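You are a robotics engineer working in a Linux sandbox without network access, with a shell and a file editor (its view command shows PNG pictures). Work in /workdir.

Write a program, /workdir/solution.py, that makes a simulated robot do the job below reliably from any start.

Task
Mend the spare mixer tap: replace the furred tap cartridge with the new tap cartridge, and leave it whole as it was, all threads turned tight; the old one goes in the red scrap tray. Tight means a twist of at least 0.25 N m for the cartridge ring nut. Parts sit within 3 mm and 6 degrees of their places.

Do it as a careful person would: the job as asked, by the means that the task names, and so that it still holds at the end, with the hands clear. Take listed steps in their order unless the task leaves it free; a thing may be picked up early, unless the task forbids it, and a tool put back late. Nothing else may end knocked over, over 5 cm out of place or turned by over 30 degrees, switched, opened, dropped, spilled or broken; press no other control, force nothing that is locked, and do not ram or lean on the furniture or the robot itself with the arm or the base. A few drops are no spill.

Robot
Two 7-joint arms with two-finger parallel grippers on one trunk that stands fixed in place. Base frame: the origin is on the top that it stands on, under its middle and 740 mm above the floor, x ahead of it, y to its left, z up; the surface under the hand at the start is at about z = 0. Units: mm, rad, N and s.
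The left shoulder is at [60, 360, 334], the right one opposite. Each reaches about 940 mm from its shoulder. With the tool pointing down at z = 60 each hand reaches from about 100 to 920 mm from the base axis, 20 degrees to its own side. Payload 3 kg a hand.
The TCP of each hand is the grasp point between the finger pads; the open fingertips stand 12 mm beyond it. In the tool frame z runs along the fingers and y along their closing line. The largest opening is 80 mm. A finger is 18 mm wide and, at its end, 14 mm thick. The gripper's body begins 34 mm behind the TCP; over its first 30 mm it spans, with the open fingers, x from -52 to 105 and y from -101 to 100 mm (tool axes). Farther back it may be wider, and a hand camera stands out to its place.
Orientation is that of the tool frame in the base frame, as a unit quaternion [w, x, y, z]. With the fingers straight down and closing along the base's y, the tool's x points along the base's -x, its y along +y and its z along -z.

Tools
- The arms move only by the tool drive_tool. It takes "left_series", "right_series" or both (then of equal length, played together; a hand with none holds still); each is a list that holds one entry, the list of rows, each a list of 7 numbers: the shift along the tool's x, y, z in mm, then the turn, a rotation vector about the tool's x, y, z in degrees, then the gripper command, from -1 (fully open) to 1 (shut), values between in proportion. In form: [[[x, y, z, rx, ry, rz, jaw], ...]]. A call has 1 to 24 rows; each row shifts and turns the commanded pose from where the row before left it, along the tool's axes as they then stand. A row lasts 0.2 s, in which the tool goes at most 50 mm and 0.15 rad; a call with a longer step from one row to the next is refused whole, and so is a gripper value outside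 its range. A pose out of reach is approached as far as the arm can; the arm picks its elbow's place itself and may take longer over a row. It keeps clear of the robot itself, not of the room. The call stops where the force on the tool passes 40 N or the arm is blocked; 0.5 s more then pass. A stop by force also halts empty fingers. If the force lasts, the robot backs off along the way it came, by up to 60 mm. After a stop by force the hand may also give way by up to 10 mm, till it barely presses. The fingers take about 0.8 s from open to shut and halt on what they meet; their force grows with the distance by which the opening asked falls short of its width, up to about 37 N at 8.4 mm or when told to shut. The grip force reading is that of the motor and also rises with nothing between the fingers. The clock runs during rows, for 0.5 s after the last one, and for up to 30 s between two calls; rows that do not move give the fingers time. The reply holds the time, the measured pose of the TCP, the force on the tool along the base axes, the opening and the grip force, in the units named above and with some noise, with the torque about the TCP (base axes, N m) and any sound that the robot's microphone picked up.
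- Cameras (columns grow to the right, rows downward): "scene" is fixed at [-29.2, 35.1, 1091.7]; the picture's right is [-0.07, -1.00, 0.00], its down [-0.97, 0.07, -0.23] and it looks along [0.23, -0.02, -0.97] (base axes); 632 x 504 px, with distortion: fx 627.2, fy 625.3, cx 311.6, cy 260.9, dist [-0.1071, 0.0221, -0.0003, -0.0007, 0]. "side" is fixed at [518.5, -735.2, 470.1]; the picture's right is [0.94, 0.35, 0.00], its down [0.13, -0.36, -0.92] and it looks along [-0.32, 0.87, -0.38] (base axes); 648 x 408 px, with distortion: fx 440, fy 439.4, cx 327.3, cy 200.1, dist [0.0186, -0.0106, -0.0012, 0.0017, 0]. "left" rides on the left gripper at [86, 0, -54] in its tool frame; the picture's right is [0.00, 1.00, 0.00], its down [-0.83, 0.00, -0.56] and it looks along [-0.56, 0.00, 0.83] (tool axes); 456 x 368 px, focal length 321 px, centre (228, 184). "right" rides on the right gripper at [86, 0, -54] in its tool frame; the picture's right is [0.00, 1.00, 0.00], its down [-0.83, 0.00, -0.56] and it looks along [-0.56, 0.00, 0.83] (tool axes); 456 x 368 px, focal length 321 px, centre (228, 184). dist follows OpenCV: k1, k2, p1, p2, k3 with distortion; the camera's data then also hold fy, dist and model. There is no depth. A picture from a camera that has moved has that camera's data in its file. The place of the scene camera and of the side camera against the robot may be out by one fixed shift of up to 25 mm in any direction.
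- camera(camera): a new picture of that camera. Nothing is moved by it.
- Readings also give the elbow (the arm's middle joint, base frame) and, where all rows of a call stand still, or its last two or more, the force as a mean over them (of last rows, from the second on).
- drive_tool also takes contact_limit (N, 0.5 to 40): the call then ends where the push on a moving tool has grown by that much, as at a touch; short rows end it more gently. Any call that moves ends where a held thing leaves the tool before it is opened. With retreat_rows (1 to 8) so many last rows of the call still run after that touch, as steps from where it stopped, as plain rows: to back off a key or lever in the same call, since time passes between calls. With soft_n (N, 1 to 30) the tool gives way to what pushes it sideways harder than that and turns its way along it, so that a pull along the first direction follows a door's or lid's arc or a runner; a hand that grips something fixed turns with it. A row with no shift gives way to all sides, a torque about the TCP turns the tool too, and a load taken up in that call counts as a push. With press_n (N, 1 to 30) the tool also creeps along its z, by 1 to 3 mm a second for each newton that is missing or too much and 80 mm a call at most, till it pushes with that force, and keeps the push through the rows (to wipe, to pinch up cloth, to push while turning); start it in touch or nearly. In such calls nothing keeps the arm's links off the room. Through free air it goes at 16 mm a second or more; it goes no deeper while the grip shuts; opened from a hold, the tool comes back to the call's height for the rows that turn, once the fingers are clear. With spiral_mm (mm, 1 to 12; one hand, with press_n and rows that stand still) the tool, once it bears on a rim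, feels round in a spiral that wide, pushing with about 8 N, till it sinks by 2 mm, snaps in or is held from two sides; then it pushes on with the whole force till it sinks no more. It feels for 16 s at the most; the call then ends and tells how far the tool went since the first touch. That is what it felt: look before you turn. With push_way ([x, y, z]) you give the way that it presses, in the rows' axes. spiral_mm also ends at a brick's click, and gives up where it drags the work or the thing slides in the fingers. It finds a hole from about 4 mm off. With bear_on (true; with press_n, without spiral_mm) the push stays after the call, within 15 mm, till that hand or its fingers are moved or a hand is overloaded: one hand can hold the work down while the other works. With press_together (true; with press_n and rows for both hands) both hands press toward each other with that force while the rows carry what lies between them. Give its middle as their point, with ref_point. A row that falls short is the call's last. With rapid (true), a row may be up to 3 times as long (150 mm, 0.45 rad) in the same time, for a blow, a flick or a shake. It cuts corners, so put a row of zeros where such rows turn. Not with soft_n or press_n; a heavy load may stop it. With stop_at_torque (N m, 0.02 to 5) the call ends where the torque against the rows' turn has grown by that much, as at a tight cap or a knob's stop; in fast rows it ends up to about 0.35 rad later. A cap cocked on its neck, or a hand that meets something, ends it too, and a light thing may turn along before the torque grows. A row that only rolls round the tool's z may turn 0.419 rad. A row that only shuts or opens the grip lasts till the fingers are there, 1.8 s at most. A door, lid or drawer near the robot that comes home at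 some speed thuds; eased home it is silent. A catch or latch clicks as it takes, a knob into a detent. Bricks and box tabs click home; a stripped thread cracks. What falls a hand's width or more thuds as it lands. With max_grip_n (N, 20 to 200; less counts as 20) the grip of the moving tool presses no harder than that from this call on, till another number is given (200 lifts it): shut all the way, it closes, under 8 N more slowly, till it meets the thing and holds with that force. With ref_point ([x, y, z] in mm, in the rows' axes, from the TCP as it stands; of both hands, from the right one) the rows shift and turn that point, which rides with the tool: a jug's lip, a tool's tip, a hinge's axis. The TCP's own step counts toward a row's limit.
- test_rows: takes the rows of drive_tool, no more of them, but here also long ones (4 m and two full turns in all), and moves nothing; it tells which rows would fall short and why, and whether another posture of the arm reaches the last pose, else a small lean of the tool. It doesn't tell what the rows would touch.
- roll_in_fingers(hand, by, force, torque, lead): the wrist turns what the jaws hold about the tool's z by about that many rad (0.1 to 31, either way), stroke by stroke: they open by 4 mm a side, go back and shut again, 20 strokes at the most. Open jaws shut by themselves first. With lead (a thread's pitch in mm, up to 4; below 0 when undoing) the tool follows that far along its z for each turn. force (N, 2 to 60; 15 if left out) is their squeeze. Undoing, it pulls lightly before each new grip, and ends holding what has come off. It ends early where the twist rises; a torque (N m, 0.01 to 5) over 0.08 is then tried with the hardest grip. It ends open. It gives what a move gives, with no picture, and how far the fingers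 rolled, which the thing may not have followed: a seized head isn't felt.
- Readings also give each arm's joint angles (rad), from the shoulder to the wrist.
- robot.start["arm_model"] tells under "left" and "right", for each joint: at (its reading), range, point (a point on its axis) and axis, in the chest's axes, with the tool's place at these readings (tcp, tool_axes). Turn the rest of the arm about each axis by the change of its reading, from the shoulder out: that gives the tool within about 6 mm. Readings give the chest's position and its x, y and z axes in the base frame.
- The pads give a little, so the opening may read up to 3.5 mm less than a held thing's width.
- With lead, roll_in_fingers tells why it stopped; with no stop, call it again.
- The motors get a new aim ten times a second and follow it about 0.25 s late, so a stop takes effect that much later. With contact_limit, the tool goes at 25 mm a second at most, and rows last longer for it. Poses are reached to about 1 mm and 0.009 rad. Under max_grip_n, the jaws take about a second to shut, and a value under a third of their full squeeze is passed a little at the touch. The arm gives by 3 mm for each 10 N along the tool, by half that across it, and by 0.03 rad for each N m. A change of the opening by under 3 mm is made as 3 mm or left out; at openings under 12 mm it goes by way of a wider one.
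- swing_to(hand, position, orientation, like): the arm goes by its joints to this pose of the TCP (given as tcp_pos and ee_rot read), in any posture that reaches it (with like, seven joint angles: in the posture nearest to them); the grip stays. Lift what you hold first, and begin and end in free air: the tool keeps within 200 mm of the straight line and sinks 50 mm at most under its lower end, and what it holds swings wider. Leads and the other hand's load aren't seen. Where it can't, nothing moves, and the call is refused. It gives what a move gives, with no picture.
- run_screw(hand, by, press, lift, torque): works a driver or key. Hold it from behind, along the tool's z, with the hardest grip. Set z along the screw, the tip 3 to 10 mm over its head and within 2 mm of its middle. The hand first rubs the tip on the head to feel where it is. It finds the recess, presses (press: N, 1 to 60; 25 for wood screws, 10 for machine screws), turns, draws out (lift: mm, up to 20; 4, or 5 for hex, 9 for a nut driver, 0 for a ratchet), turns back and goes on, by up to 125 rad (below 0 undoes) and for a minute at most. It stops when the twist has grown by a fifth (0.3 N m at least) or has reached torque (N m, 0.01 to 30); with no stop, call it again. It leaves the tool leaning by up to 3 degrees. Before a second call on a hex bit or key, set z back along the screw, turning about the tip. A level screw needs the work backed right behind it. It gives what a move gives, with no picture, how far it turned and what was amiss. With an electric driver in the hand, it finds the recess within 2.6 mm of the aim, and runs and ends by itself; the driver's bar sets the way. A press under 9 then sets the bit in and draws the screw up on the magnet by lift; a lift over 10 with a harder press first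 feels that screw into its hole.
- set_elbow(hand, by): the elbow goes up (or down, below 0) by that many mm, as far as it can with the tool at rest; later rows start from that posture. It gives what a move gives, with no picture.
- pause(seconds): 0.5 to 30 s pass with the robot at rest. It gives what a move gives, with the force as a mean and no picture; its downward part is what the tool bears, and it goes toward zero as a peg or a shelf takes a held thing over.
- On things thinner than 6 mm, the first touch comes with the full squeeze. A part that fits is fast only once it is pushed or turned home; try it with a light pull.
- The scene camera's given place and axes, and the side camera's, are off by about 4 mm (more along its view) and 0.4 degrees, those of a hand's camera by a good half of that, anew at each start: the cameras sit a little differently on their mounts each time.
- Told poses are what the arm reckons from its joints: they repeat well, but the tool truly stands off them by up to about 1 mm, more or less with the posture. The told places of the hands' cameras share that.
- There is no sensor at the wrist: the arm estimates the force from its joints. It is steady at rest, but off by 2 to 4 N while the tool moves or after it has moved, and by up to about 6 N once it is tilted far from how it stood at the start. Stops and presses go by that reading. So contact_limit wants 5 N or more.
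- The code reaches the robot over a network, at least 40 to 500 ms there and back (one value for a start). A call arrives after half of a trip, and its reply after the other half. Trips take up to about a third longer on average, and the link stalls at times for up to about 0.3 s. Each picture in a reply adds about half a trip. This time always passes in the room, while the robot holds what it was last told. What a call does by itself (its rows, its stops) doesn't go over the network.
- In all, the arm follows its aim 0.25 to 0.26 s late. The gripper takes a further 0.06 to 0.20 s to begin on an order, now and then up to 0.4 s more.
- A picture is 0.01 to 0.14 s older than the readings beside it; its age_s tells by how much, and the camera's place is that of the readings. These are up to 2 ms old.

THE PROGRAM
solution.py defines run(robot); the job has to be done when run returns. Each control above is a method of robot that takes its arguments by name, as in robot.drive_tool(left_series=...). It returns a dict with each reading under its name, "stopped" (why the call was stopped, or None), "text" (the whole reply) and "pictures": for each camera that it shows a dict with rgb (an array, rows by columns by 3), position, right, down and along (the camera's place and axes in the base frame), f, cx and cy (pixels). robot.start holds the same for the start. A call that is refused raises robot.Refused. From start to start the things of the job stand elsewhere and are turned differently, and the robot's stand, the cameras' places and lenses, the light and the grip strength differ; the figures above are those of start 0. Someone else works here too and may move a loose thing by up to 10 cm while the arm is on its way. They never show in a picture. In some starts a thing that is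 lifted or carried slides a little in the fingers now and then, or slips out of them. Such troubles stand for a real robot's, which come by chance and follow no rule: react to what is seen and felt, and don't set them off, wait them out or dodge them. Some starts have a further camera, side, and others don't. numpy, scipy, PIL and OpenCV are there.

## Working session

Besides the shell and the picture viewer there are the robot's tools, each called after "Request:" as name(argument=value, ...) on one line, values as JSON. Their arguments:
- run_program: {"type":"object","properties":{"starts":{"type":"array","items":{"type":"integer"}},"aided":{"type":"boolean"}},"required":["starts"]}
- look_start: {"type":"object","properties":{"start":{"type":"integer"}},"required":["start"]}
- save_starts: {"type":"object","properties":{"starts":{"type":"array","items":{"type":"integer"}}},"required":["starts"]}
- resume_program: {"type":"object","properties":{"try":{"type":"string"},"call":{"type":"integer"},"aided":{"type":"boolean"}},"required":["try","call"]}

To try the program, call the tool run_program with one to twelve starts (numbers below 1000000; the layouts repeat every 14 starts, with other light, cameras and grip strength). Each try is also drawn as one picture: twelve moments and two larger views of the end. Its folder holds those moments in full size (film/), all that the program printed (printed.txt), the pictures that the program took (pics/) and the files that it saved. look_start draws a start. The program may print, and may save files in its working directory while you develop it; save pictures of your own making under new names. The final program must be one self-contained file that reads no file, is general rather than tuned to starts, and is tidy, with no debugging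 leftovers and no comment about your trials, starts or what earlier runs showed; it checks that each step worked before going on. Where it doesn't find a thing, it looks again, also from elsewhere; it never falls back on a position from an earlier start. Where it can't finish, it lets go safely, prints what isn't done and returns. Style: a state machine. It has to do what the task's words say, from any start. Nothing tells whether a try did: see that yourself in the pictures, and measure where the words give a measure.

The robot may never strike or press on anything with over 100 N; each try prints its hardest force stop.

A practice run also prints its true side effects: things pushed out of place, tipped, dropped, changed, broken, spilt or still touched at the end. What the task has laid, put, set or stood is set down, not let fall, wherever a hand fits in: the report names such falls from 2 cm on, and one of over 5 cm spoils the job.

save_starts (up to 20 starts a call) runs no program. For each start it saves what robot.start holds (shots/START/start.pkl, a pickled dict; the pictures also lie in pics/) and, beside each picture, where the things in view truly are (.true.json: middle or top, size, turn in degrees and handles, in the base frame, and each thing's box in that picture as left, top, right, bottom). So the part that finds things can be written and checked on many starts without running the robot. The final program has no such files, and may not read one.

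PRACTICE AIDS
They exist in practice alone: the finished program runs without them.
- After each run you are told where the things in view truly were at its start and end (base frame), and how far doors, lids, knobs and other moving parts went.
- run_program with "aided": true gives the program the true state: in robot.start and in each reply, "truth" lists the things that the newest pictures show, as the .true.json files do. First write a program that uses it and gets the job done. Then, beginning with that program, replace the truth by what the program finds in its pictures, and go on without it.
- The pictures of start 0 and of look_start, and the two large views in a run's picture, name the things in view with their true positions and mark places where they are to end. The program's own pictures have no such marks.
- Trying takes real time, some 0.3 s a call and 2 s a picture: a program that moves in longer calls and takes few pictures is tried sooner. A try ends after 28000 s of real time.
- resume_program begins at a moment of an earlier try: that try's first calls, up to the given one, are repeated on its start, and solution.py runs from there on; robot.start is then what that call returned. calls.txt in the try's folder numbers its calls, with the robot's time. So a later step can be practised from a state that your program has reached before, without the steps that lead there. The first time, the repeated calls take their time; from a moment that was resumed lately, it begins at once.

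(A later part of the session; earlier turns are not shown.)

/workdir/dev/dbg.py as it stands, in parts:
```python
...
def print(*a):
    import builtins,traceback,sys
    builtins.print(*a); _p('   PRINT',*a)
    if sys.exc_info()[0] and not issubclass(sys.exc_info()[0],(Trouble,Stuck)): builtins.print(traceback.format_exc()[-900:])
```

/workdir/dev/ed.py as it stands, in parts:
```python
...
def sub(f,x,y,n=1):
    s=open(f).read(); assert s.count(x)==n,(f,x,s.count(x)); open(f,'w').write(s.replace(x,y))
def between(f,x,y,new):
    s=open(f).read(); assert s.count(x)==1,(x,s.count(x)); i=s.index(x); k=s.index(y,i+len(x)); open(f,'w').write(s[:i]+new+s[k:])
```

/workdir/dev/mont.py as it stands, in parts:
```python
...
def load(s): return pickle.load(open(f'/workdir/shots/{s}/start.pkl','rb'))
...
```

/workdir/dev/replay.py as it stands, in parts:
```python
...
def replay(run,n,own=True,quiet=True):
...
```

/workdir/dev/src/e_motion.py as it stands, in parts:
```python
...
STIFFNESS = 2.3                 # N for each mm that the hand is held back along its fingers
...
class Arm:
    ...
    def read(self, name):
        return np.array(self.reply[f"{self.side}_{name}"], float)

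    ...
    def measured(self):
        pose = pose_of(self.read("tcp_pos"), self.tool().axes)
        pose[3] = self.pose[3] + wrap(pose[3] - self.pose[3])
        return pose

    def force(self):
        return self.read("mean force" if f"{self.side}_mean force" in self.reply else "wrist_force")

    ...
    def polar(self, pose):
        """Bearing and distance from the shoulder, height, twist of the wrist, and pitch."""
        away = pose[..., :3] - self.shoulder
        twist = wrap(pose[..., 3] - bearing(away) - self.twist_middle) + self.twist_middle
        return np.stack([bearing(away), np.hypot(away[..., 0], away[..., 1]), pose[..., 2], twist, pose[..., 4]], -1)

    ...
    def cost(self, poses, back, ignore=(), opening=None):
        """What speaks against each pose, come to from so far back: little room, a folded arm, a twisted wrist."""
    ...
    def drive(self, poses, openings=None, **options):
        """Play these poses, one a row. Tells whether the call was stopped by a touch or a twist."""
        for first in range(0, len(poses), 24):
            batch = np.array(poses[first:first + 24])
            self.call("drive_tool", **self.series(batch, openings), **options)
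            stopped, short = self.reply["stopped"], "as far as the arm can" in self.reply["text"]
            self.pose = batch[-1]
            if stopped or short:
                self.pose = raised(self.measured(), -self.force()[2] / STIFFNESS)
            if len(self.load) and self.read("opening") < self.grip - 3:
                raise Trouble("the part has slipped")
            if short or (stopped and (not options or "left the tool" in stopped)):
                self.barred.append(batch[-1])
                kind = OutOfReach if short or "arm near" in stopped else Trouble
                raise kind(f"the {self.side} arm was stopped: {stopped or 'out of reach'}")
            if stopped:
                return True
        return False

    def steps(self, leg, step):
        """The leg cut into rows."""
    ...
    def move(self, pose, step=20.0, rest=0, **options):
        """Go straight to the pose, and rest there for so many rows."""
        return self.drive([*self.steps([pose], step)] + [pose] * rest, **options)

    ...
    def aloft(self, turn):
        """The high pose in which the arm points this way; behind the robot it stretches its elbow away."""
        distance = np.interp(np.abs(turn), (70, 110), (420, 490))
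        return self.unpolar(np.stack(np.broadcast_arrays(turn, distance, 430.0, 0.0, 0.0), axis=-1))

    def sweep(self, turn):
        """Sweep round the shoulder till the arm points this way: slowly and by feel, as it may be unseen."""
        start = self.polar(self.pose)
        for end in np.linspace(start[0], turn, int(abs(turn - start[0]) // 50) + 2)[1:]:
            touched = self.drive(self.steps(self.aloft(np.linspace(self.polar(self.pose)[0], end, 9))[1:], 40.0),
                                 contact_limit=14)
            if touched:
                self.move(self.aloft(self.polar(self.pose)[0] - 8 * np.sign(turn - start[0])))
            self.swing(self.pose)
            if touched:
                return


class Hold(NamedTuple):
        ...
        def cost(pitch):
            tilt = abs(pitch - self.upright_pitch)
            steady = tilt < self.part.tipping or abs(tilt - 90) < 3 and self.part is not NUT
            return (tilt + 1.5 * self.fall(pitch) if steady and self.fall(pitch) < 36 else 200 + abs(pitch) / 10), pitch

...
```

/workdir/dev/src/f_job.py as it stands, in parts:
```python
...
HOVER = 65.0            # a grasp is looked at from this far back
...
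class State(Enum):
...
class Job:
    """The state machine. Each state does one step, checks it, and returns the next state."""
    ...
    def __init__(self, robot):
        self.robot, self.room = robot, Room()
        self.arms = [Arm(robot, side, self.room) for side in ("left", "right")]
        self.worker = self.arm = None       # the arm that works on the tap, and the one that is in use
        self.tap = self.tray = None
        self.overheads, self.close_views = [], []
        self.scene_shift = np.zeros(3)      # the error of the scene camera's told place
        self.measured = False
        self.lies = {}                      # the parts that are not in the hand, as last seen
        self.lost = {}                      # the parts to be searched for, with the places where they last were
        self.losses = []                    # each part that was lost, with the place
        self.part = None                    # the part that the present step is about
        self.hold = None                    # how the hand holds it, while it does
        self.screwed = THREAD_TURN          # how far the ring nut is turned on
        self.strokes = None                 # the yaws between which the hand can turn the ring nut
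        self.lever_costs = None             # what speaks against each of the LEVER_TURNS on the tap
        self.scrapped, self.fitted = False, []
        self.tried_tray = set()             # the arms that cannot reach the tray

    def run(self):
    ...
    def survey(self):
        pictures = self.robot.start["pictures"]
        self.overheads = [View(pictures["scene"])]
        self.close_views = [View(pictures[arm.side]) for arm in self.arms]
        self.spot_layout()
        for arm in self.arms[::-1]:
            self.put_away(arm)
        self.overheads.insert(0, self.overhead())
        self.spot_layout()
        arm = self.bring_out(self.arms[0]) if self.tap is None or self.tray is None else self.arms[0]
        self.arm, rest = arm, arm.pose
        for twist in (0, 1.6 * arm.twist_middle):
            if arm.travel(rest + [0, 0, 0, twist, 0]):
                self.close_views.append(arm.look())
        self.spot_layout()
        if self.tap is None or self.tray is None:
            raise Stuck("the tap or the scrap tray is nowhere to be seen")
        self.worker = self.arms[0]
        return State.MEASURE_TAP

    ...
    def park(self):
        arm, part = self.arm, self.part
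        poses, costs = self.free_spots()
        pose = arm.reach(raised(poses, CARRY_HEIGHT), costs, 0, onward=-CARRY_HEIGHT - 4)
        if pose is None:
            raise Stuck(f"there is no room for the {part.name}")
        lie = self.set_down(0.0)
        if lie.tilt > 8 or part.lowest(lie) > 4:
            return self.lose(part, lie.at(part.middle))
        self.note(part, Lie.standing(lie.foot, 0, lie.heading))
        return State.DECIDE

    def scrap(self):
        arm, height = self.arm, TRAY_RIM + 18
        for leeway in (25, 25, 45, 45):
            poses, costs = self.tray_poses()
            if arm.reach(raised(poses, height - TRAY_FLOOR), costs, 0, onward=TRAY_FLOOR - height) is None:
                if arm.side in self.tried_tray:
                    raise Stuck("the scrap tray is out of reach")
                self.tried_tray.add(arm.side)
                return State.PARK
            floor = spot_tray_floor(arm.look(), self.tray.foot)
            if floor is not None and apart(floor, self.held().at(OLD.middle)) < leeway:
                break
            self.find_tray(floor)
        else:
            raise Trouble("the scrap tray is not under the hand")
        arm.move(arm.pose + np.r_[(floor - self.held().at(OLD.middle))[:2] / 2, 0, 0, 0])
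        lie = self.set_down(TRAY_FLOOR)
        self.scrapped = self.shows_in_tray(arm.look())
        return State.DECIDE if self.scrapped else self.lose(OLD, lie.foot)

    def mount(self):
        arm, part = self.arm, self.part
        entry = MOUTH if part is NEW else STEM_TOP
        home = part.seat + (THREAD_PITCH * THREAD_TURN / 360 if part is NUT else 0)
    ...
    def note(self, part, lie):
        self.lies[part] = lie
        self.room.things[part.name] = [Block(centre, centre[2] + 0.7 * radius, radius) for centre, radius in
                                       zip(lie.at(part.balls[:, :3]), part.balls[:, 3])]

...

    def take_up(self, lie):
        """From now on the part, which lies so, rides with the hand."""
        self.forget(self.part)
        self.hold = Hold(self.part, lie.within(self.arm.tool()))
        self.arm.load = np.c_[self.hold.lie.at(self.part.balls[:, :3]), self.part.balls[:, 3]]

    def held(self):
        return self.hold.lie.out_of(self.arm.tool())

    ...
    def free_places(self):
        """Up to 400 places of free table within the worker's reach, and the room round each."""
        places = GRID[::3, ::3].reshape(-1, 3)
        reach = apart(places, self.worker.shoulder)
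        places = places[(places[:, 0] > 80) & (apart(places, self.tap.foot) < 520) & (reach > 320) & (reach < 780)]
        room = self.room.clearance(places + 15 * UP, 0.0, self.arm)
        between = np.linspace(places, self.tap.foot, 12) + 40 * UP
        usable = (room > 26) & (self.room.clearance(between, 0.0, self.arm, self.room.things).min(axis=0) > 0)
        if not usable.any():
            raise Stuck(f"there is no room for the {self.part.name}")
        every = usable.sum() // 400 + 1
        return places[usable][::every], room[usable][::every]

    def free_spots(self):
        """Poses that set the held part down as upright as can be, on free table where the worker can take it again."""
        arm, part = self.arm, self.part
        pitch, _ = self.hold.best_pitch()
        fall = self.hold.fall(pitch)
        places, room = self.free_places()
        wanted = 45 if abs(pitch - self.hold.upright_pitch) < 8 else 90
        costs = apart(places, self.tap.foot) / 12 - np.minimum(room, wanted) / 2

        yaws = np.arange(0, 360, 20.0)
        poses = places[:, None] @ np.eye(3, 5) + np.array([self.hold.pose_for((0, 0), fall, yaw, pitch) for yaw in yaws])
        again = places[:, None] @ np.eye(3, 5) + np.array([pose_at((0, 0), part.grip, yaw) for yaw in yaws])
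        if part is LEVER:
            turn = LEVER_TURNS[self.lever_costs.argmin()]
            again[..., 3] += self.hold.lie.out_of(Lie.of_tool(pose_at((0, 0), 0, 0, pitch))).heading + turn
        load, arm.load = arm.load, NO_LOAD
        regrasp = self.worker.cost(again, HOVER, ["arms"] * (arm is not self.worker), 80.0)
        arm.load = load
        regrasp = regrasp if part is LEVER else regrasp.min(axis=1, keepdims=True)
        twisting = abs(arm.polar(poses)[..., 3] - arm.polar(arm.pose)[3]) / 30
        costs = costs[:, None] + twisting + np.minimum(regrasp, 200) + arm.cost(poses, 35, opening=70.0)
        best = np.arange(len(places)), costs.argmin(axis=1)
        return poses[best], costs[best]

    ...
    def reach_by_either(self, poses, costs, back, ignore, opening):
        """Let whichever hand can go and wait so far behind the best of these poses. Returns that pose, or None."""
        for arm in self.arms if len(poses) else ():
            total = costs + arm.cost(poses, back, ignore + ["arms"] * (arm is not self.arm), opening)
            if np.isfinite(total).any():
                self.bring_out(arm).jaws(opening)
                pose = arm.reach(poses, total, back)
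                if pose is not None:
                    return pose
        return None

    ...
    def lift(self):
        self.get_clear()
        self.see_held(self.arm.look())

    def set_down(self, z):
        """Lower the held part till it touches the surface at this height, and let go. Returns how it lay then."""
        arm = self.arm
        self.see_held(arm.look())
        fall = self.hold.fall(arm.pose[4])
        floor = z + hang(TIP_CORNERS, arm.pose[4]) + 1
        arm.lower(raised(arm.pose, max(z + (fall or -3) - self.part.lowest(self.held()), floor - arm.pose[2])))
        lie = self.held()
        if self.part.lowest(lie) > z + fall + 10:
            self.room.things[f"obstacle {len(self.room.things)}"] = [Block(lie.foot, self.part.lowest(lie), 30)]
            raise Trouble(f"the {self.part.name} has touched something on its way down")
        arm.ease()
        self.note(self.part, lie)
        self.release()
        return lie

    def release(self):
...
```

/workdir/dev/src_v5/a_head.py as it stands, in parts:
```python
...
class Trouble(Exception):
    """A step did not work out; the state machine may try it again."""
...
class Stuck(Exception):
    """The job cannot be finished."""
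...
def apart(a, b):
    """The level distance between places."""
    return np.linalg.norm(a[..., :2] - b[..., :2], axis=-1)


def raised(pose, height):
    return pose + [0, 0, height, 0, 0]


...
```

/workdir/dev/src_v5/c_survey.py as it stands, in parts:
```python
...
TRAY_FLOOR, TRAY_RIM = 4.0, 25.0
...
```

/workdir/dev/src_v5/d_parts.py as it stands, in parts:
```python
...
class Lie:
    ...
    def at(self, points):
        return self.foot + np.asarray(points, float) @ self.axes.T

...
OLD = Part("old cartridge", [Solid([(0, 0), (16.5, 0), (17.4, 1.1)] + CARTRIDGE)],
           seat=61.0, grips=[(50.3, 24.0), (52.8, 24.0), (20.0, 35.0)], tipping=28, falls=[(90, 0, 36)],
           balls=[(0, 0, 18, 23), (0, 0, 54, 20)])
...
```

```bash
cd /workdir; grep -h PEAK runs/054*/dbg.txt; sed -n '/SCRAP/,$p' runs/054_start71/dbg.txt | cut -c1-190 | head -60; echo; grep -B14 -A8 -m1 'touched something' runs/054_start83/dbg.txt | cut -c1-190
```

```text
PEAK MB 352 (-1, -1)
PEAK MB 336 (-1, -1)
PEAK MB 345 (-1, -1)
PEAK MB 350 (-1, -1)
148 t232 SCRAP old cartridge left
  149 set_e l t234 [353.6 337.1 163.4] 0.1 0.1 F[ 1.   0.7 -1.8] Mz-0.04 o22.9 g37 q3 0.6  ['left hand out of reach, approached as far as the arm can: row 1']
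  151 drive l t238 [161.2 167.7 162.2] -118.3 -35.0 F[ 1.6  2.1 -0.6] Mz-0.01 o22.9 g36 q3 1.4  
  152 drive l t239 [160.8 167.8  93.3] -118.2 -34.9 F[1.  0.7 0.5] Mz0.1 o22.9 g37 q3 1.7  
  153 set_e l t241 [161.6 167.7  93.9] -118.3 -35.3 F[ 0.   0.9 -0.9] Mz-0.03 o22.9 g36 q3 1.1  
  154 pic left ['scrap', 'g'] 
  155 drive l t242 [158.6 174.4  93.7] -118.3 -35.3 F[ 1.1  1.  -0.2] Mz-0.05 o22.9 g37 q3 1.1  
  156 pic left ['set_down', 'scrap'] 
    156 see_held  [-1.4  0.5 50.7] up -0.7 share 0.46
  157 drive l t246 [159.1 174.6  71.9] -118.3 -35.2 F[ 0.9  2.5 -1.3] Mz-0.11 o22.9 g37 q3 0.9 stopped in row 8 (left hand): the arm was blocked (arm near  ['stops so far: 1']
   PRINT scrap: the old cartridge has touched something on its way down
157 t246 RECOVER old cartridge left
  158 drive l t247 [159.  174.6  71.8] -118.3 -35.2 F[ 0.9  2.5 -1.3] Mz-0.1 o22.9 g37 q3 0.9  ['stops so far: 1']
  159 drive l t248 [152.2 162.7  91.9] -118.3 -35.3 F[ 1.7  1.6 -1.8] Mz-0.02 o22.9 g37 q3 0.9  ['stops so far: 1']
  160 pic left ['lift', 'recover'] 
    160 see_held  [-1.4  0.4 50.3] up -0.6 share 0.45
160 t248 SCRAP old cartridge left
160 t248 PARK old cartridge left
  162 drive l t254 [152.2 162.5 147. ] -118.2 -35.3 F[ 1.3  1.  -3. ] Mz-0.02 o22.9 g37 q3 0.8  ['stops so far: 1']
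  163 drive l t258 [355.  518.7 147.3] -19.9 -0.3 F[ 0.5 -1.  -1.4] Mz-0.17 o22.9 g37 q3 -0.2  ['stops so far: 1']
  164 drive l t259 [354.5 518.   90.2] -20.0 -0.3 F[0.7 0.  0.4] Mz0.0 o22.9 g37 q3 -0.2  ['stops so far: 1']
  165 pic left ['set_down', 'park'] 
    165 see_held  [-2.1 -1.6 50.5] up -0.9 share 0.42
  166 drive l t264 [354.9 518.3  50.6] -20.0 -0.3 F[ 1.3 -0.8  5.4] Mz0.04 o22.9 g37 q3 -0.1  ['stops so far: 1']
  167 drive l t266 [355.  518.3  50.5] -20.0 -0.4 F[ 1.   0.7 -0.4] Mz0.02 o48.8 g0 q3 -0.1  ['stops so far: 1']
  168 drive l t267 [354.5 518.3  83.5] -20.0 -0.4 F[ 1.4 -0.2 -2.8] Mz-0.15 o48.8 g0 q3 -0.2  ['stops so far: 1']
  169 drive l t268 [354.3 518.1 113.1] -20.0 -0.4 F[ 1.  -0.3 -2.1] Mz-0.19 o48.8 g0 q3 -0.2  ['stops so far: 1']
  170 drive l t270 [355.7 518.2 114. ] -20.0 -0.4 F[ 0.7  0.4 -2.9] Mz-0.02 o48.8 g0 q3 -0.2  ['stops so far: 1']
170 t270 FETCH old cartridge left
  171 drive l t271 [355.6 518.2 113.9] -20.0 -0.4 F[ 0.7  0.4 -2.9] Mz-0.02 o57.7 g0 q3 -0.2  ['stops so far: 1']
  173 drive l t272 [356.3 516.3 137.7] -14.9 0.2 F[ 1.3  0.2 -1.4] Mz-0.12 o57.7 g0 q3 -0.2  ['stops so far: 1']
  174 pic left ['see_again', 'g'] 
    174 see_again True old cartridge [355.4 517.3   0. ] h24 t0 share 0.52
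  175 drive l t276 [355.8 517.   78.2] -16.4 -0.3 F[0.8 0.2 0.3] Mz0.09 o57.7 g0 q3 -0.2  ['stops so far: 1']
  176 pic left ['see_again', 'g'] 
    176 see_again True old cartridge [355.4 517.1  -0. ] h23 t0 share 0.52
  177 drive l t278 [355.8 516.5  50.2] -17.6 -0.4 F[0.6 1.1 0.3] Mz0.11 o57.7 g0 q3 -0.1  ['stops so far: 1']
  178 drive l t281 [355.8 516.5  50.2] -17.6 -0.4 F[0.5 1.1 0.4] Mz0.1 o22.9 g36 q3 -0.1  ['stops so far: 1']
  179 drive l t283 [355.2 516.3  89.9] -17.5 -0.2 F[ 0.   0.3 -2.6] Mz-0.1 o22.9 g36 q3 -0.2  ['stops so far: 1']
  180 pic left ['lift', 'fetch'] 
    180 see_held  [-0.5 -1.3 50.6] up -0.0 share 0.48
180 t283 SCRAP old cartridge left
   PRINT Giving up: the scrap tray is out of reach.
180 t283 GIVE_UP old cartridge left
   PRINT Not done: the old cartridge is not in the tray; the new cartridge is not fitted; the ring nut is not fitted; the lever is not fitted
180 t283 PARK old cartridge left
  182 drive l t288 [356.3 518.9  90.9] -19.7 -0.2 F[ 1.1 -1.  -1.7] Mz-0.1 o22.9 g37 q3 -0.2  ['stops so far: 1']
  183 pic left ['set_down', 'park'] 
    183 see_held  [-0.4 -1.4 50.6] up 0.1 share 0.50
  184 drive l t292 [356.7 518.6  50. ] -19.7 -0.2 F[ 0.1 -0.4  0.5] Mz-0.23 o22.9 g37 q3 -0.1 stopped in row 15 (left hand): the force on the tool changed ['stops so far: 1']
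  185 drive l t294 [356.7 518.7  49.9] -19.7 -0.2 F[ 0.1 -0.3  0.4] Mz-0.22 o48.8 g0 q3 -0.1  ['stops so far: 1']
  186 drive l t295 [356.5 518.5  84.7] -19.7 -0.2 F[ 0.3 -0.8 -0.1] Mz-0.09 o48.8 g0 q3 -0.3  ['stops so far: 1']
  187 drive l t296 [356.9 519.  114.8] -19.7 -0.2 F[-0.1  0.8 -2.2] Mz-0.13 o48.8 g0 q3 -0.3  ['stops so far: 1']
  189 drive l t299 [423.1 569.2 430.4] 29.9 0.4 F[ 1.2  0.5 -0.8] Mz-0.01 o48.8 g0 q3 -0.1  ['stops so far: 1']
  190 swing l t300 [424.1 570.4 429.7] 29.8 0.3 F[ 1.4  0.1 -0.9] Mz-0.09 o48.8 g0 q3 0.0  ['stops so far: 1']
PEAK MB 352 (-1, -1)

  58 pic right ['see_again', 'g'] 
    58 see_on_tap  [208.4 240.2 113.5] -269.8 share 0.47
    58 see_again True lever [208.7 240.2 113.5] h-270 t0 share 0.47
  59 drive r t87 [208.3 240.4 128. ] 102.2 -0.0 F[-0.3 -1.3  0.6] Mz0.05 o68.0 g0 q3 0.2  
  60 drive r t89 [209.4 240.7 128. ] 102.1 0.1 F[2.1 0.8 0.2] Mz0.05 o41.2 g31 q3 0.2  
  61 drive r t92 [208.1 240.  161.6] 102.2 -0.0 F[ 1.  -2.8 -0.1] Mz0.07 o41.2 g30 q3 0.3  ['heard: pop']
  62 pic right ['lift', 'fetch'] 
    62 see_held  [ 0.3  0.5 17.4] up 0.1 share -0.01
62 t92 PARK lever right
  64 drive r t96 [272.5  85.3 161.4] 59.7 -0.2 F[ 1.   1.2 -2.6] Mz-0.05 o41.2 g31 q3 0.1  
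  65 drive r t98 [272.6  86.4  57.5] 59.9 0.1 F[ 1.2 -1.8 -0.9] Mz0.08 o41.2 g30 q3 0.1  
  66 pic right ['set_down', 'park'] 
    66 see_held  [ 0.3  0.5 17.4] up 0.1 share 0.10
  67 drive r t101 [272.3  86.2  29.1] 59.9 0.1 F[ 1.  -1.4  2.2] Mz0.08 o41.2 g31 q3 0.1 stopped in row 10 (right hand): the force on the tool change 
   PRINT park: the lever has touched something on its way down
67 t101 RECOVER lever right
  68 drive r t102 [272.3  86.3  29.1] 59.9 0.1 F[ 1.  -0.9  1.4] Mz0.09 o41.2 g31 q3 0.1  
  69 drive r t103 [271.9  85.7  57.2] 59.9 0.1 F[0.3 1.4 0.1] Mz0.09 o41.2 g31 q3 0.1  
  70 pic right ['lift', 'recover'] 
    70 see_held  [ 0.3  0.5 17.4] up 0.1 share 0.07
70 t103 PARK lever right
  72 drive r t106 [272.2  85.6 113.1] 59.9 0.1 F[ 0.6 -1.  -0.7] Mz0.14 o0.0 g24 q3 0.1 stopped in row 3 (right hand): the held thing left the tool; 
   PRINT park: the part has slipped
```

```bash
cd /workdir; for d in runs/0[345]*; do s=${d##*start}; m=$((s%14)); if [ $m = 1 -o $m = 11 ] && [ -f $d/dbg.txt ]; then echo "== $d (layout $m)"; grep -A12 -m1 'SCRAP' $d/dbg.txt | grep -E 'drive|short|PRINT' | cut -c1-170 | sed -E 's/F\[[^]]*\] Mz[^ ]* //' | head -6; fi; done 2>/dev/null | tail -90; python3 - <<'EOF'
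import pickle
f=open('/workdir/runs/054_start71/replay.pkl','rb'); pickle.load(f)
for n in range(1,158):
    nm,kw,r=pickle.load(f)
    if n in(151,152,153,157): print(n,r['left_joint angles'],r['left_elbow'],r['stopped'])
EOF
```

```text
== runs/033_start29 (layout 1)
  154 drive l t249 [157.3 167.2 159.6] -119.0 -35.2 o23.0 g30 q3 1.1  ['stops so far: 1, the hardest at 40 N']
  155 drive l t251 [157.5 167.3  93.4] -118.9 -35.1 o23.0 g30 q3 1.4  ['stops so far: 1, the hardest at 40 N']
  158 drive l t253 [155.9 175.5  93.2] -118.8 -35.0 o23.0 g29 q3 1.0  ['stops so far: 1, the hardest at 40 N']
  160 drive l t257 [155.4 175.5  54.1] -118.7 -35.1 o23.0 g31 q3 0.8 stopped in row 12 (left hand): the force on the tool changed ['stops so far
  161 drive l t258 [155.4 175.6  54. ] -118.7 -35.2 o23.0 g30 q3 0.8  ['stops so far: 1, the hardest at 40 N']
  162 drive l t260 [155.4 175.6  54. ] -118.7 -35.2 o32.0 g0 q3 0.8  ['stops so far: 1, the hardest at 40 N']
== runs/037_start29 (layout 1)
== runs/038_start39 (layout 11)
  145 drive l t238 [163.9 144.7  97.2] -64.3 -10.0 o22.8 g34 q3 1.3  ['stops so far: 1, the hardest at 40 N']
  147 drive l t240 [164.7 143.2  96.6] -64.2 -10.0 o22.8 g33 q3 1.3  ['stops so far: 1, the hardest at 40 N']
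  149 drive l t241 [164.2 147.7  96.6] -64.2 -10.0 o22.8 g34 q3 1.4  ['stops so far: 1, the hardest at 40 N']
  151 drive l t245 [164.5 147.4  56.3] -64.2 -10.0 o23.0 g34 q3 1.7 stopped in row 12 (left hand): the force on the tool changed ['stops so far: 1
  152 drive l t246 [164.5 147.4  56.3] -64.1 -10.0 o23.0 g34 q3 1.7  ['stops so far: 1, the hardest at 40 N']
  153 drive l t248 [164.5 147.5  56.1] -64.3 -10.0 o49.0 g0 q3 1.7  ['stops so far: 1, the hardest at 40 N']
== runs/039_start43 (layout 1)
== runs/042_start43 (layout 1)
  254 drive l t404 [162.  166.  160.3] -118.2 -34.7 o22.8 g37 q3 1.4  
  255 drive l t405 [161.2 166.2  96.2] -118.1 -34.7 o22.8 g37 q3 1.7  
  257 drive l t408 [162.9 166.   95.4] -118.2 -35.1 o22.8 g37 q3 1.1  
  259 drive l t409 [160.  173.9  95.8] -118.2 -35.1 o22.8 g37 q3 1.1  
  261 drive l t414 [159.6 173.9  54.8] -118.2 -35.1 o22.8 g37 q3 0.8 stopped in row 15 (left hand): the force on the tool changed 
  262 drive l t416 [159.7 173.9  54.7] -118.2 -35.1 o49.2 g0 q3 0.8  
== runs/044_start43 (layout 1)
  159 drive l t260 [159.5 163.6 161.6] -118.4 -34.8 o22.2 g39 q3 1.4  
  160 drive l t261 [160.1 163.5  98.9] -118.2 -34.8 o22.2 g39 q3 1.7  
  162 drive l t264 [159.8 162.9 100. ] -118.2 -35.3 o22.2 g38 q3 1.0  
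  164 drive l t265 [157.3 167.7 100.6] -118.2 -35.3 o22.2 g39 q3 1.0  
  166 drive l t270 [157.8 168.7  59.1] -118.2 -35.3 o22.2 g39 q3 0.9 stopped in row 16 (left hand): the force on the tool changed 
  167 drive l t272 [157.3 167.8  61.5] -118.2 -35.3 o22.2 g39 q3 0.9  
== runs/045_start43 (layout 1)
== runs/047_start43 (layout 1)
== runs/048_start57 (layout 1)
  154 drive l t253 [158.3 169.3 161.7] -118.1 -35.3 o23.0 g32 q3 1.4  
  155 drive l t254 [158.9 169.1  92. ] -117.9 -35.3 o23.0 g32 q3 1.7  
  157 drive l t257 [157.  170.2  93.8] -118.5 -34.8 o23.0 g32 q3 1.0  
  159 drive l t258 [158.  178.   93.5] -118.5 -34.8 o23.0 g32 q3 1.0  
  161 drive l t263 [157.9 177.1  53.9] -118.5 -34.8 o23.0 g32 q3 0.7 stopped in row 15 (left hand): the force on the tool changed 
  162 drive l t264 [157.9 177.4  57.5] -118.5 -34.8 o23.0 g32 q3 0.7  
== runs/049_start67 (layout 11)
== runs/050_start67 (layout 11)
  212 drive l t387 [465.5 268.7  82.3] -80.9 0.1 o33.0 g36 q3 0.2  
  213 drive l t390 [488.5 519.1  82.7] 19.6 2.2 o33.0 g36 q3 -0.2  
  214 drive l t392 [488.6 518.8  56.6] 19.9 2.2 o33.0 g36 q3 -0.2  
  216 drive l t396 [489.6 519.5  17.5] 20.0 2.1 o33.0 g36 q3 -0.1  
  217 drive l t398 [489.7 519.5  17.4] 19.9 2.2 o59.2 g0 q3 -0.1  
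  218 drive l t399 [487.5 518.9  49.8] 19.9 2.1 o59.2 g0 q3 -0.2  
== runs/051_start67 (layout 11)
  260 drive l t434 [493.2 283.  204.9] 44.6 -35.1 o33.9 g37 q3 0.4  
  261 drive l t440 [164.7 151.8 204.4] -63.0 -14.8 o33.9 g37 q3 0.7  
  262 drive l t442 [165.2 152.5  64. ] -63.0 -15.0 o33.9 g37 q3 1.4  
  267 drive l t446 [163.9 173.8  63.7] -121.0 -34.8 o33.9 g37 q3 1.8  
  268 drive l t447 [164.  173.9  60.6] -120.9 -34.7 o33.9 g38 q3 1.8  
  272 drive l t455 [422.3 549.2 419.9] 25.3 -0.9 o33.9 g37 q3 -0.3  
== runs/053_start71 (layout 1)
== runs/053_start81 (layout 11)
== runs/054_start71 (layout 1)
  151 drive l t238 [161.2 167.7 162.2] -118.3 -35.0 o22.9 g36 q3 1.4  
  152 drive l t239 [160.8 167.8  93.3] -118.2 -34.9 o22.9 g37 q3 1.7  
  155 drive l t242 [158.6 174.4  93.7] -118.3 -35.3 o22.9 g37 q3 1.1  
  157 drive l t246 [159.1 174.6  71.9] -118.3 -35.2 o22.9 g37 q3 0.9 stopped in row 8 (left hand): the arm was blocked (arm near  ['stops so far
   PRINT scrap: the old cartridge has touched something on its way down
  158 drive l t247 [159.  174.6  71.8] -118.3 -35.2 o22.9 g37 q3 0.9  ['stops so far: 1']
== runs/054_start81 (layout 11)
  154 drive l t222 [169.1 141.6 162.9] -63.0 -15.0 o22.9 g38 q3 0.9  
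  155 drive l t223 [170.5 141.3  97.4] -62.9 -15.1 o22.9 g37 q3 1.1  
  158 drive l t225 [168.3 145.8  96.7] -62.9 -15.1 o22.9 g38 q3 0.9  
  160 drive l t229 [168.  146.2  57.2] -62.9 -15.1 o22.9 g37 q3 0.9 stopped in row 15 (left hand): the force on the tool changed 
  161 drive l t231 [168.  146.2  57.1] -62.9 -15.1 o48.8 g0 q3 0.9  
  162 drive l t232 [171.8 138.7  90.8] -62.9 -15.0 o48.8 g0 q3 0.9  
151 [0.332, -1.073, 1.4, 2.957, 0.651, 1.222, -1.265] [-223.1, 371.1, 496.9] None
152 [0.134, -0.929, 1.716, 2.944, 0.815, 0.988, -1.232] [-209.0, 313.8, 514.0] None
153 [0.339, -0.237, 1.091, 2.993, -0.251, 0.761, -0.471] [1.0, 303.0, 650.0] None
157 [0.429, -0.044, 0.888, 2.981, -0.571, 0.744, -0.222] [68.0, 285.9, 651.9] stopped in row 8 (left hand): the arm was blocked (arm near the robot's body); the commanded pose is now the measured one
```

```bash
cd /workdir/dev; cat > /tmp/x.py <<'EOF'
from ed import *
between(e, '''            stopped, short = self.reply["stopped"]''', '''            if stopped:
                return True
        return False
''', '''            stopped = self.reply["stopped"] or ""
            short = "as far as the arm can" in self.reply["text"] or "arm near" in stopped
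            self.pose = batch[-1]
            if stopped or short:
                self.pose = raised(self.measured(), -self.force()[2] / STIFFNESS)
            if len(self.load) and self.read("opening") < self.grip - 3:
                raise Trouble("the part has slipped")
            if short or (stopped and not options) or "left the tool" in stopped:
                self.barred.append(batch[-1])
                raise (OutOfReach if short else Trouble)(f"the {self.side} arm was stopped: {stopped or 'out of reach'}")
''')
between(e, '''            touched = self.drive(self.steps(self.aloft''', '''            if touched:
                self.move(''', '''            touched, arc = True, self.aloft(np.linspace(self.polar(self.pose)[0], end, 9))
            with suppress(OutOfReach):
                touched = self.drive(self.steps(arc[1:], 40.0), contact_limit=14)
''')
sub(j, '''        self.tried_tray = set()             # the arms that cannot reach the tray
''', '''        self.handovers = 0                  # how often the old cartridge has been left to the other hand
''', 1)
sub(j, '''                if arm.side in self.tried_tray:
                    raise Stuck("the scrap tray is out of reach")
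                self.tried_tray.add(arm.side)
                return State.PARK
''', '''                return self.hand_over()
''', 1)
sub(j, '''        arm.move(arm.pose + np.r_[(floor - self.held().at(OLD.middle))[:2] / 2, 0, 0, 0])
        lie = self.set_down(TRAY_FLOOR)
''', '''        try:
            arm.move(arm.pose + np.r_[(floor - self.held().at(OLD.middle))[:2] / 2, 0, 0, 0])
            lie = self.touch_down(TRAY_FLOOR)
        except OutOfReach:
            self.lift()
            return self.hand_over()
        self.release()
''', 1)
sub(j, '''        lie = self.set_down(0.0)
''', '''        lie = self.touch_down(0.0)
        self.release()
''', 1)
sub(j, '''    def set_down(self, z):
        """Lower the held part till it touches the surface at this height, and let go. Returns how it lay then."""''',
'''    def touch_down(self, z):
        """Lower the held part till it rests on the surface at this height. Returns how it lies then."""''', 1)
sub(j, '''        self.note(self.part, lie)
        self.release()
        return lie
''', '''        self.note(self.part, lie)
        return lie
''', 1)
sub(j, '''    def take_up(self, lie):''', '''    def hand_over(self):
        """The arm in use cannot reach into the tray: have the old cartridge parked for the other one."""
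        self.scrapper = next(arm for arm in self.arms if arm is not self.arm)
        self.handovers += 1
        if self.handovers > 4:
            raise Stuck("the scrap tray is out of reach")
        return State.PARK

    def taker(self):
        """The arm that should take the present part up."""
        return self.scrapper if self.part is OLD else self.worker

    def take_up(self, lie):''', 1)
sub(j, '''        self.worker = self.arm = None       # the arm that works on the tap, and the one that is in use
''', '''        self.worker = self.scrapper = None  # the arms that are to work on the tap and to go to the tray
        self.arm = None                     # the arm that is in use
''', 1)
sub(j, "        self.worker = self.arms[0]\n", "        self.worker = self.scrapper = self.arms[0]\n", 1)
sub(j, "within the worker's reach, and", "within the taker's reach, and", 1)
sub(j, "reach = apart(places, self.worker.shoulder)", "reach = apart(places, self.taker().shoulder)", 1)
sub(j, "on free table where the worker can take it again", "on free table where it can be taken again", 1)
sub(j, '''regrasp = self.worker.cost(again, HOVER, ["arms"] * (arm is not self.worker), 80.0)''', '''regrasp = self.taker().cost(again, HOVER, ["arms"] * (arm is not self.taker()), 80.0)''', 1)
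sub(j, "        for arm in self.arms if len(poses) else ():\n", "        for arm in sorted(self.arms, key=lambda arm: arm is not self.taker()) if len(poses) else ():\n", 1)
EOF
PYTHONPATH=. python3 /tmp/x.py; grep -n -A24 '    def drive' src/e_motion.py;  grep -n -A16 '    def sweep' src/e_motion.py
cat > hand.py <<'EOF'

# ---- dev only: force the hand-over of the old cartridge
_scrap=Job.scrap
Job.scrap=lambda s: s.hand_over() if not s.handovers else _scrap(s)
EOF
cd ..; dev/build.sh dev/log.py dev/dbg.py dev/hand.py
```

```text
271:    def drive(self, poses, openings=None, **options):
272-        """Play these poses, one a row. Tells whether the call was stopped by a touch or a twist."""
273-        for first in range(0, len(poses), 24):
274-            batch = np.array(poses[first:first + 24])
275-            self.call("drive_tool", **self.series(batch, openings), **options)
276-            stopped = self.reply["stopped"] or ""
277-            short = "as far as the arm can" in self.reply["text"] or "arm near" in stopped
278-            self.pose = batch[-1]
279-            if stopped or short:
280-                self.pose = raised(self.measured(), -self.force()[2] / STIFFNESS)
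281-            if len(self.load) and self.read("opening") < self.grip - 3:
282-                raise Trouble("the part has slipped")
283-            if short or (stopped and not options) or "left the tool" in stopped:
284-                self.barred.append(batch[-1])
285-                raise (OutOfReach if short else Trouble)(f"the {self.side} arm was stopped: {stopped or 'out of reach'}")
286-            if stopped:
287-                return True
288-        return False
289-
290-    def steps(self, leg, step):
291-        """The leg cut into rows."""
292-        leg = np.vstack([self.pose, leg])
293-        leg[:, 3] = np.unwrap(leg[:, 3], period=360)
294-        change = np.diff(leg, axis=0)
295-        cost = np.maximum(np.linalg.norm(change[:, :3], axis=1) / step, np.hypot(change[:, 3], change[:, 4]) / 8)
433:    def sweep(self, turn):
434-        """Sweep round the shoulder till the arm points this way: slowly and by feel, as it may be unseen."""
435-        start = self.polar(self.pose)
436-        for end in np.linspace(start[0], turn, int(abs(turn - start[0]) // 50) + 2)[1:]:
437-            touched, arc = True, self.aloft(np.linspace(self.polar(self.pose)[0], end, 9))
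438-            with suppress(OutOfReach):
439-                touched = self.drive(self.steps(arc[1:], 40.0), contact_limit=14)
440-            if touched:
441-                self.move(self.aloft(self.polar(self.pose)[0] - 8 * np.sign(turn - start[0])))
442-            self.swing(self.pose)
443-            if touched:
444-                return
445-
446-
447-class Hold(NamedTuple):
448-    """A part in the fingers, with its lie in the tool's axes."""
449-    part: Part
2016 solution.py
```

Request:
run_program(starts=[71,81,79,57], aided=true)

```text
start 71: the program ran to its end; ended at 601 s after 371 calls; force stops 0; side effects: none; picture: runs/055_start71/film.png
truly, at the start (base frame, mm): new tap cartridge middle [250.0, 476.0, 34.0], turned -90.0 degrees; cartridge ring nut middle [354.0, 339.0, 96.0], turned 135.0 degrees; mixer lever middle [377.0, 363.0, 129.0], turned 135.0 degrees; scrap dish top [162.0, 190.0, 4.0], turned 37.0 degrees; leaflet middle [380.0, 26.0, 133.0], turned -134.0 degrees
truly, at the end (base frame, mm): new tap cartridge middle [353.0, 340.0, 95.0], turned -62.0 degrees; cartridge ring nut middle [354.0, 339.0, 96.0], turned 142.0 degrees; mixer lever middle [377.0, 364.0, 129.0], turned 136.0 degrees; furred tap cartridge middle [167.0, 202.0, 38.0], turned 67.0 degrees; scrap dish top [162.0, 190.0, 4.0], turned 37.0 degrees; third socket switch middle [356.0, -434.0, 287.0], turned to -7.0 degrees (shut -7.0, open 7.0); fourth socket switch middle [335.0, -455.0, 287.0], turned to 7.0 degrees (shut -7.0, open 7.0); leaflet middle [380.0, 26.0, 133.0], turned -134.0 degrees
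truly, parts that move: third socket switch turns from -7 (shut) to 7 (open) degrees: -7 at the start, -7 to -7 on the way, -7 at the end; fourth socket switch turns from -7 (shut) to 7 (open) degrees: 7 at the start, 7 to 7 on the way, 7 at the end; hobby tool box lid turns from 0 (shut) to 105 (open) degrees: -0 at the start, -0 to -0 on the way, -0 at the end
fetch: the part has slipped
Looking for the new cartridge.
The tap has its new cartridge, and the old one is in the scrap tray.

start 81: the program ran to its end; ended at 524 s after 349 calls; force stops 2, the hardest at 44 N; side effects: none; picture: runs/055_start81/film.png
truly, at the start (base frame, mm): new tap cartridge middle [280.0, 215.0, 34.0], turned -126.0 degrees; cartridge ring nut middle [354.0, 339.0, 96.0], turned 135.0 degrees; mixer lever middle [377.0, 363.0, 129.0], turned 135.0 degrees; scrap dish top [158.0, 157.0, 4.0], turned -112.0 degrees; leaflet middle [417.0, 32.0, 133.0], turned -151.0 degrees
truly, at the end (base frame, mm): new tap cartridge middle [354.0, 340.0, 95.0], turned -83.0 degrees; cartridge ring nut middle [354.0, 339.0, 96.0], turned -122.0 degrees; mixer lever middle [378.0, 363.0, 129.0], turned 135.0 degrees; furred tap cartridge middle [164.0, 159.0, 38.0], turned 88.0 degrees; scrap dish top [158.0, 157.0, 4.0], turned -112.0 degrees; leaflet middle [417.0, 32.0, 133.0], turned -151.0 degrees; third socket switch middle [356.0, -434.0, 287.0], turned to -7.0 degrees (shut -7.0, open 7.0); fourth socket switch middle [335.0, -455.0, 287.0], turned to 7.0 degrees (shut -7.0, open 7.0)
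truly, parts that move: third socket switch turns from -7 (shut) to 7 (open) degrees: -7 at the start, -7 to -7 on the way, -7 at the end; fourth socket switch turns from -7 (shut) to 7 (open) degrees: 7 at the start, 7 to 7 on the way, 7 at the end; hobby tool box lid turns from 0 (shut) to 105 (open) degrees: -0 at the start, -0 to -0 on the way, -0 at the end
tighten: the left arm was stopped: stopped in row 1 (left hand): the force on the tool passed its limit at 40 N (the readings are from after the stop); the commanded pose is now the measured one
The tap has its new cartridge, and the old one is in the scrap tray.

start 79: the program ran to its end; ended at 624 s after 344 calls; force stops 0; side effects: none; picture: runs/055_start79/film.png
truly, at the start (base frame, mm): new tap cartridge middle [385.0, 228.0, 34.0], turned -133.0 degrees; cartridge ring nut middle [260.0, 140.0, 96.0], turned -180.0 degrees; mixer lever middle [260.0, 174.0, 129.0], turned -180.0 degrees; scrap dish top [185.0, -42.0, 4.0], turned -96.0 degrees; leaflet middle [619.0, 42.0, 133.0], turned -107.0 degrees; hobby tool box lid middle [684.0, 490.0, 167.0], turned to -0.0 degrees (shut 0.0, open 105.0); hobby tool box middle [685.0, 490.0, 62.0], turned -90.0 degrees
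truly, at the end (base frame, mm): new tap cartridge middle [259.0, 140.0, 95.0], turned 123.0 degrees; cartridge ring nut middle [260.0, 140.0, 96.0], turned -66.0 degrees; mixer lever middle [260.0, 174.0, 129.0], turned -180.0 degrees; furred tap cartridge middle [189.0, -47.0, 38.0], turned 29.0 degrees; scrap dish top [185.0, -42.0, 4.0], turned -96.0 degrees; fourth socket switch middle [809.0, -435.0, 287.0], turned to 7.0 degrees (shut -7.0, open 7.0); third socket switch middle [809.0, -405.0, 287.0], turned to -7.0 degrees (shut -7.0, open 7.0)
truly, parts that move: hobby tool box lid turns from 0 (shut) to 105 (open) degrees: -0 at the start, -0 to -0 on the way, -0 at the end; fourth socket switch turns from -7 (shut) to 7 (open) degrees: 7 at the start, 7 to 7 on the way, 7 at the end; third socket switch turns from -7 (shut) to 7 (open) degrees: -7 at the start, -7 to -7 on the way, -7 at the end
The tap has its new cartridge, and the old one is in the scrap tray.

start 57: the program ran to its end; ended at 558 s after 369 calls; force stops 0; side effects: none; picture: runs/055_start57/film.png
truly, at the start (base frame, mm): new tap cartridge middle [250.0, 476.0, 34.0], turned -90.0 degrees; cartridge ring nut middle [354.0, 339.0, 96.0], turned 135.0 degrees; mixer lever middle [377.0, 363.0, 129.0], turned 135.0 degrees; scrap dish top [162.0, 190.0, 4.0], turned 37.0 degrees; leaflet middle [380.0, 26.0, 133.0], turned -134.0 degrees
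truly, at the end (base frame, mm): new tap cartridge middle [353.0, 339.0, 95.0], turned -107.0 degrees; cartridge ring nut middle [354.0, 339.0, 96.0], turned -95.0 degrees; mixer lever middle [378.0, 363.0, 129.0], turned 134.0 degrees; furred tap cartridge middle [169.0, 212.0, 38.0], turned 16.0 degrees; scrap dish top [162.0, 190.0, 4.0], turned 37.0 degrees; leaflet middle [380.0, 26.0, 133.0], turned -134.0 degrees
truly, parts that move: hobby tool box lid turns from 0 (shut) to 105 (open) degrees: -0 at the start, -0 to -0 on the way, -0 at the end
The tap has its new cartridge, and the old one is in the scrap tray.
```

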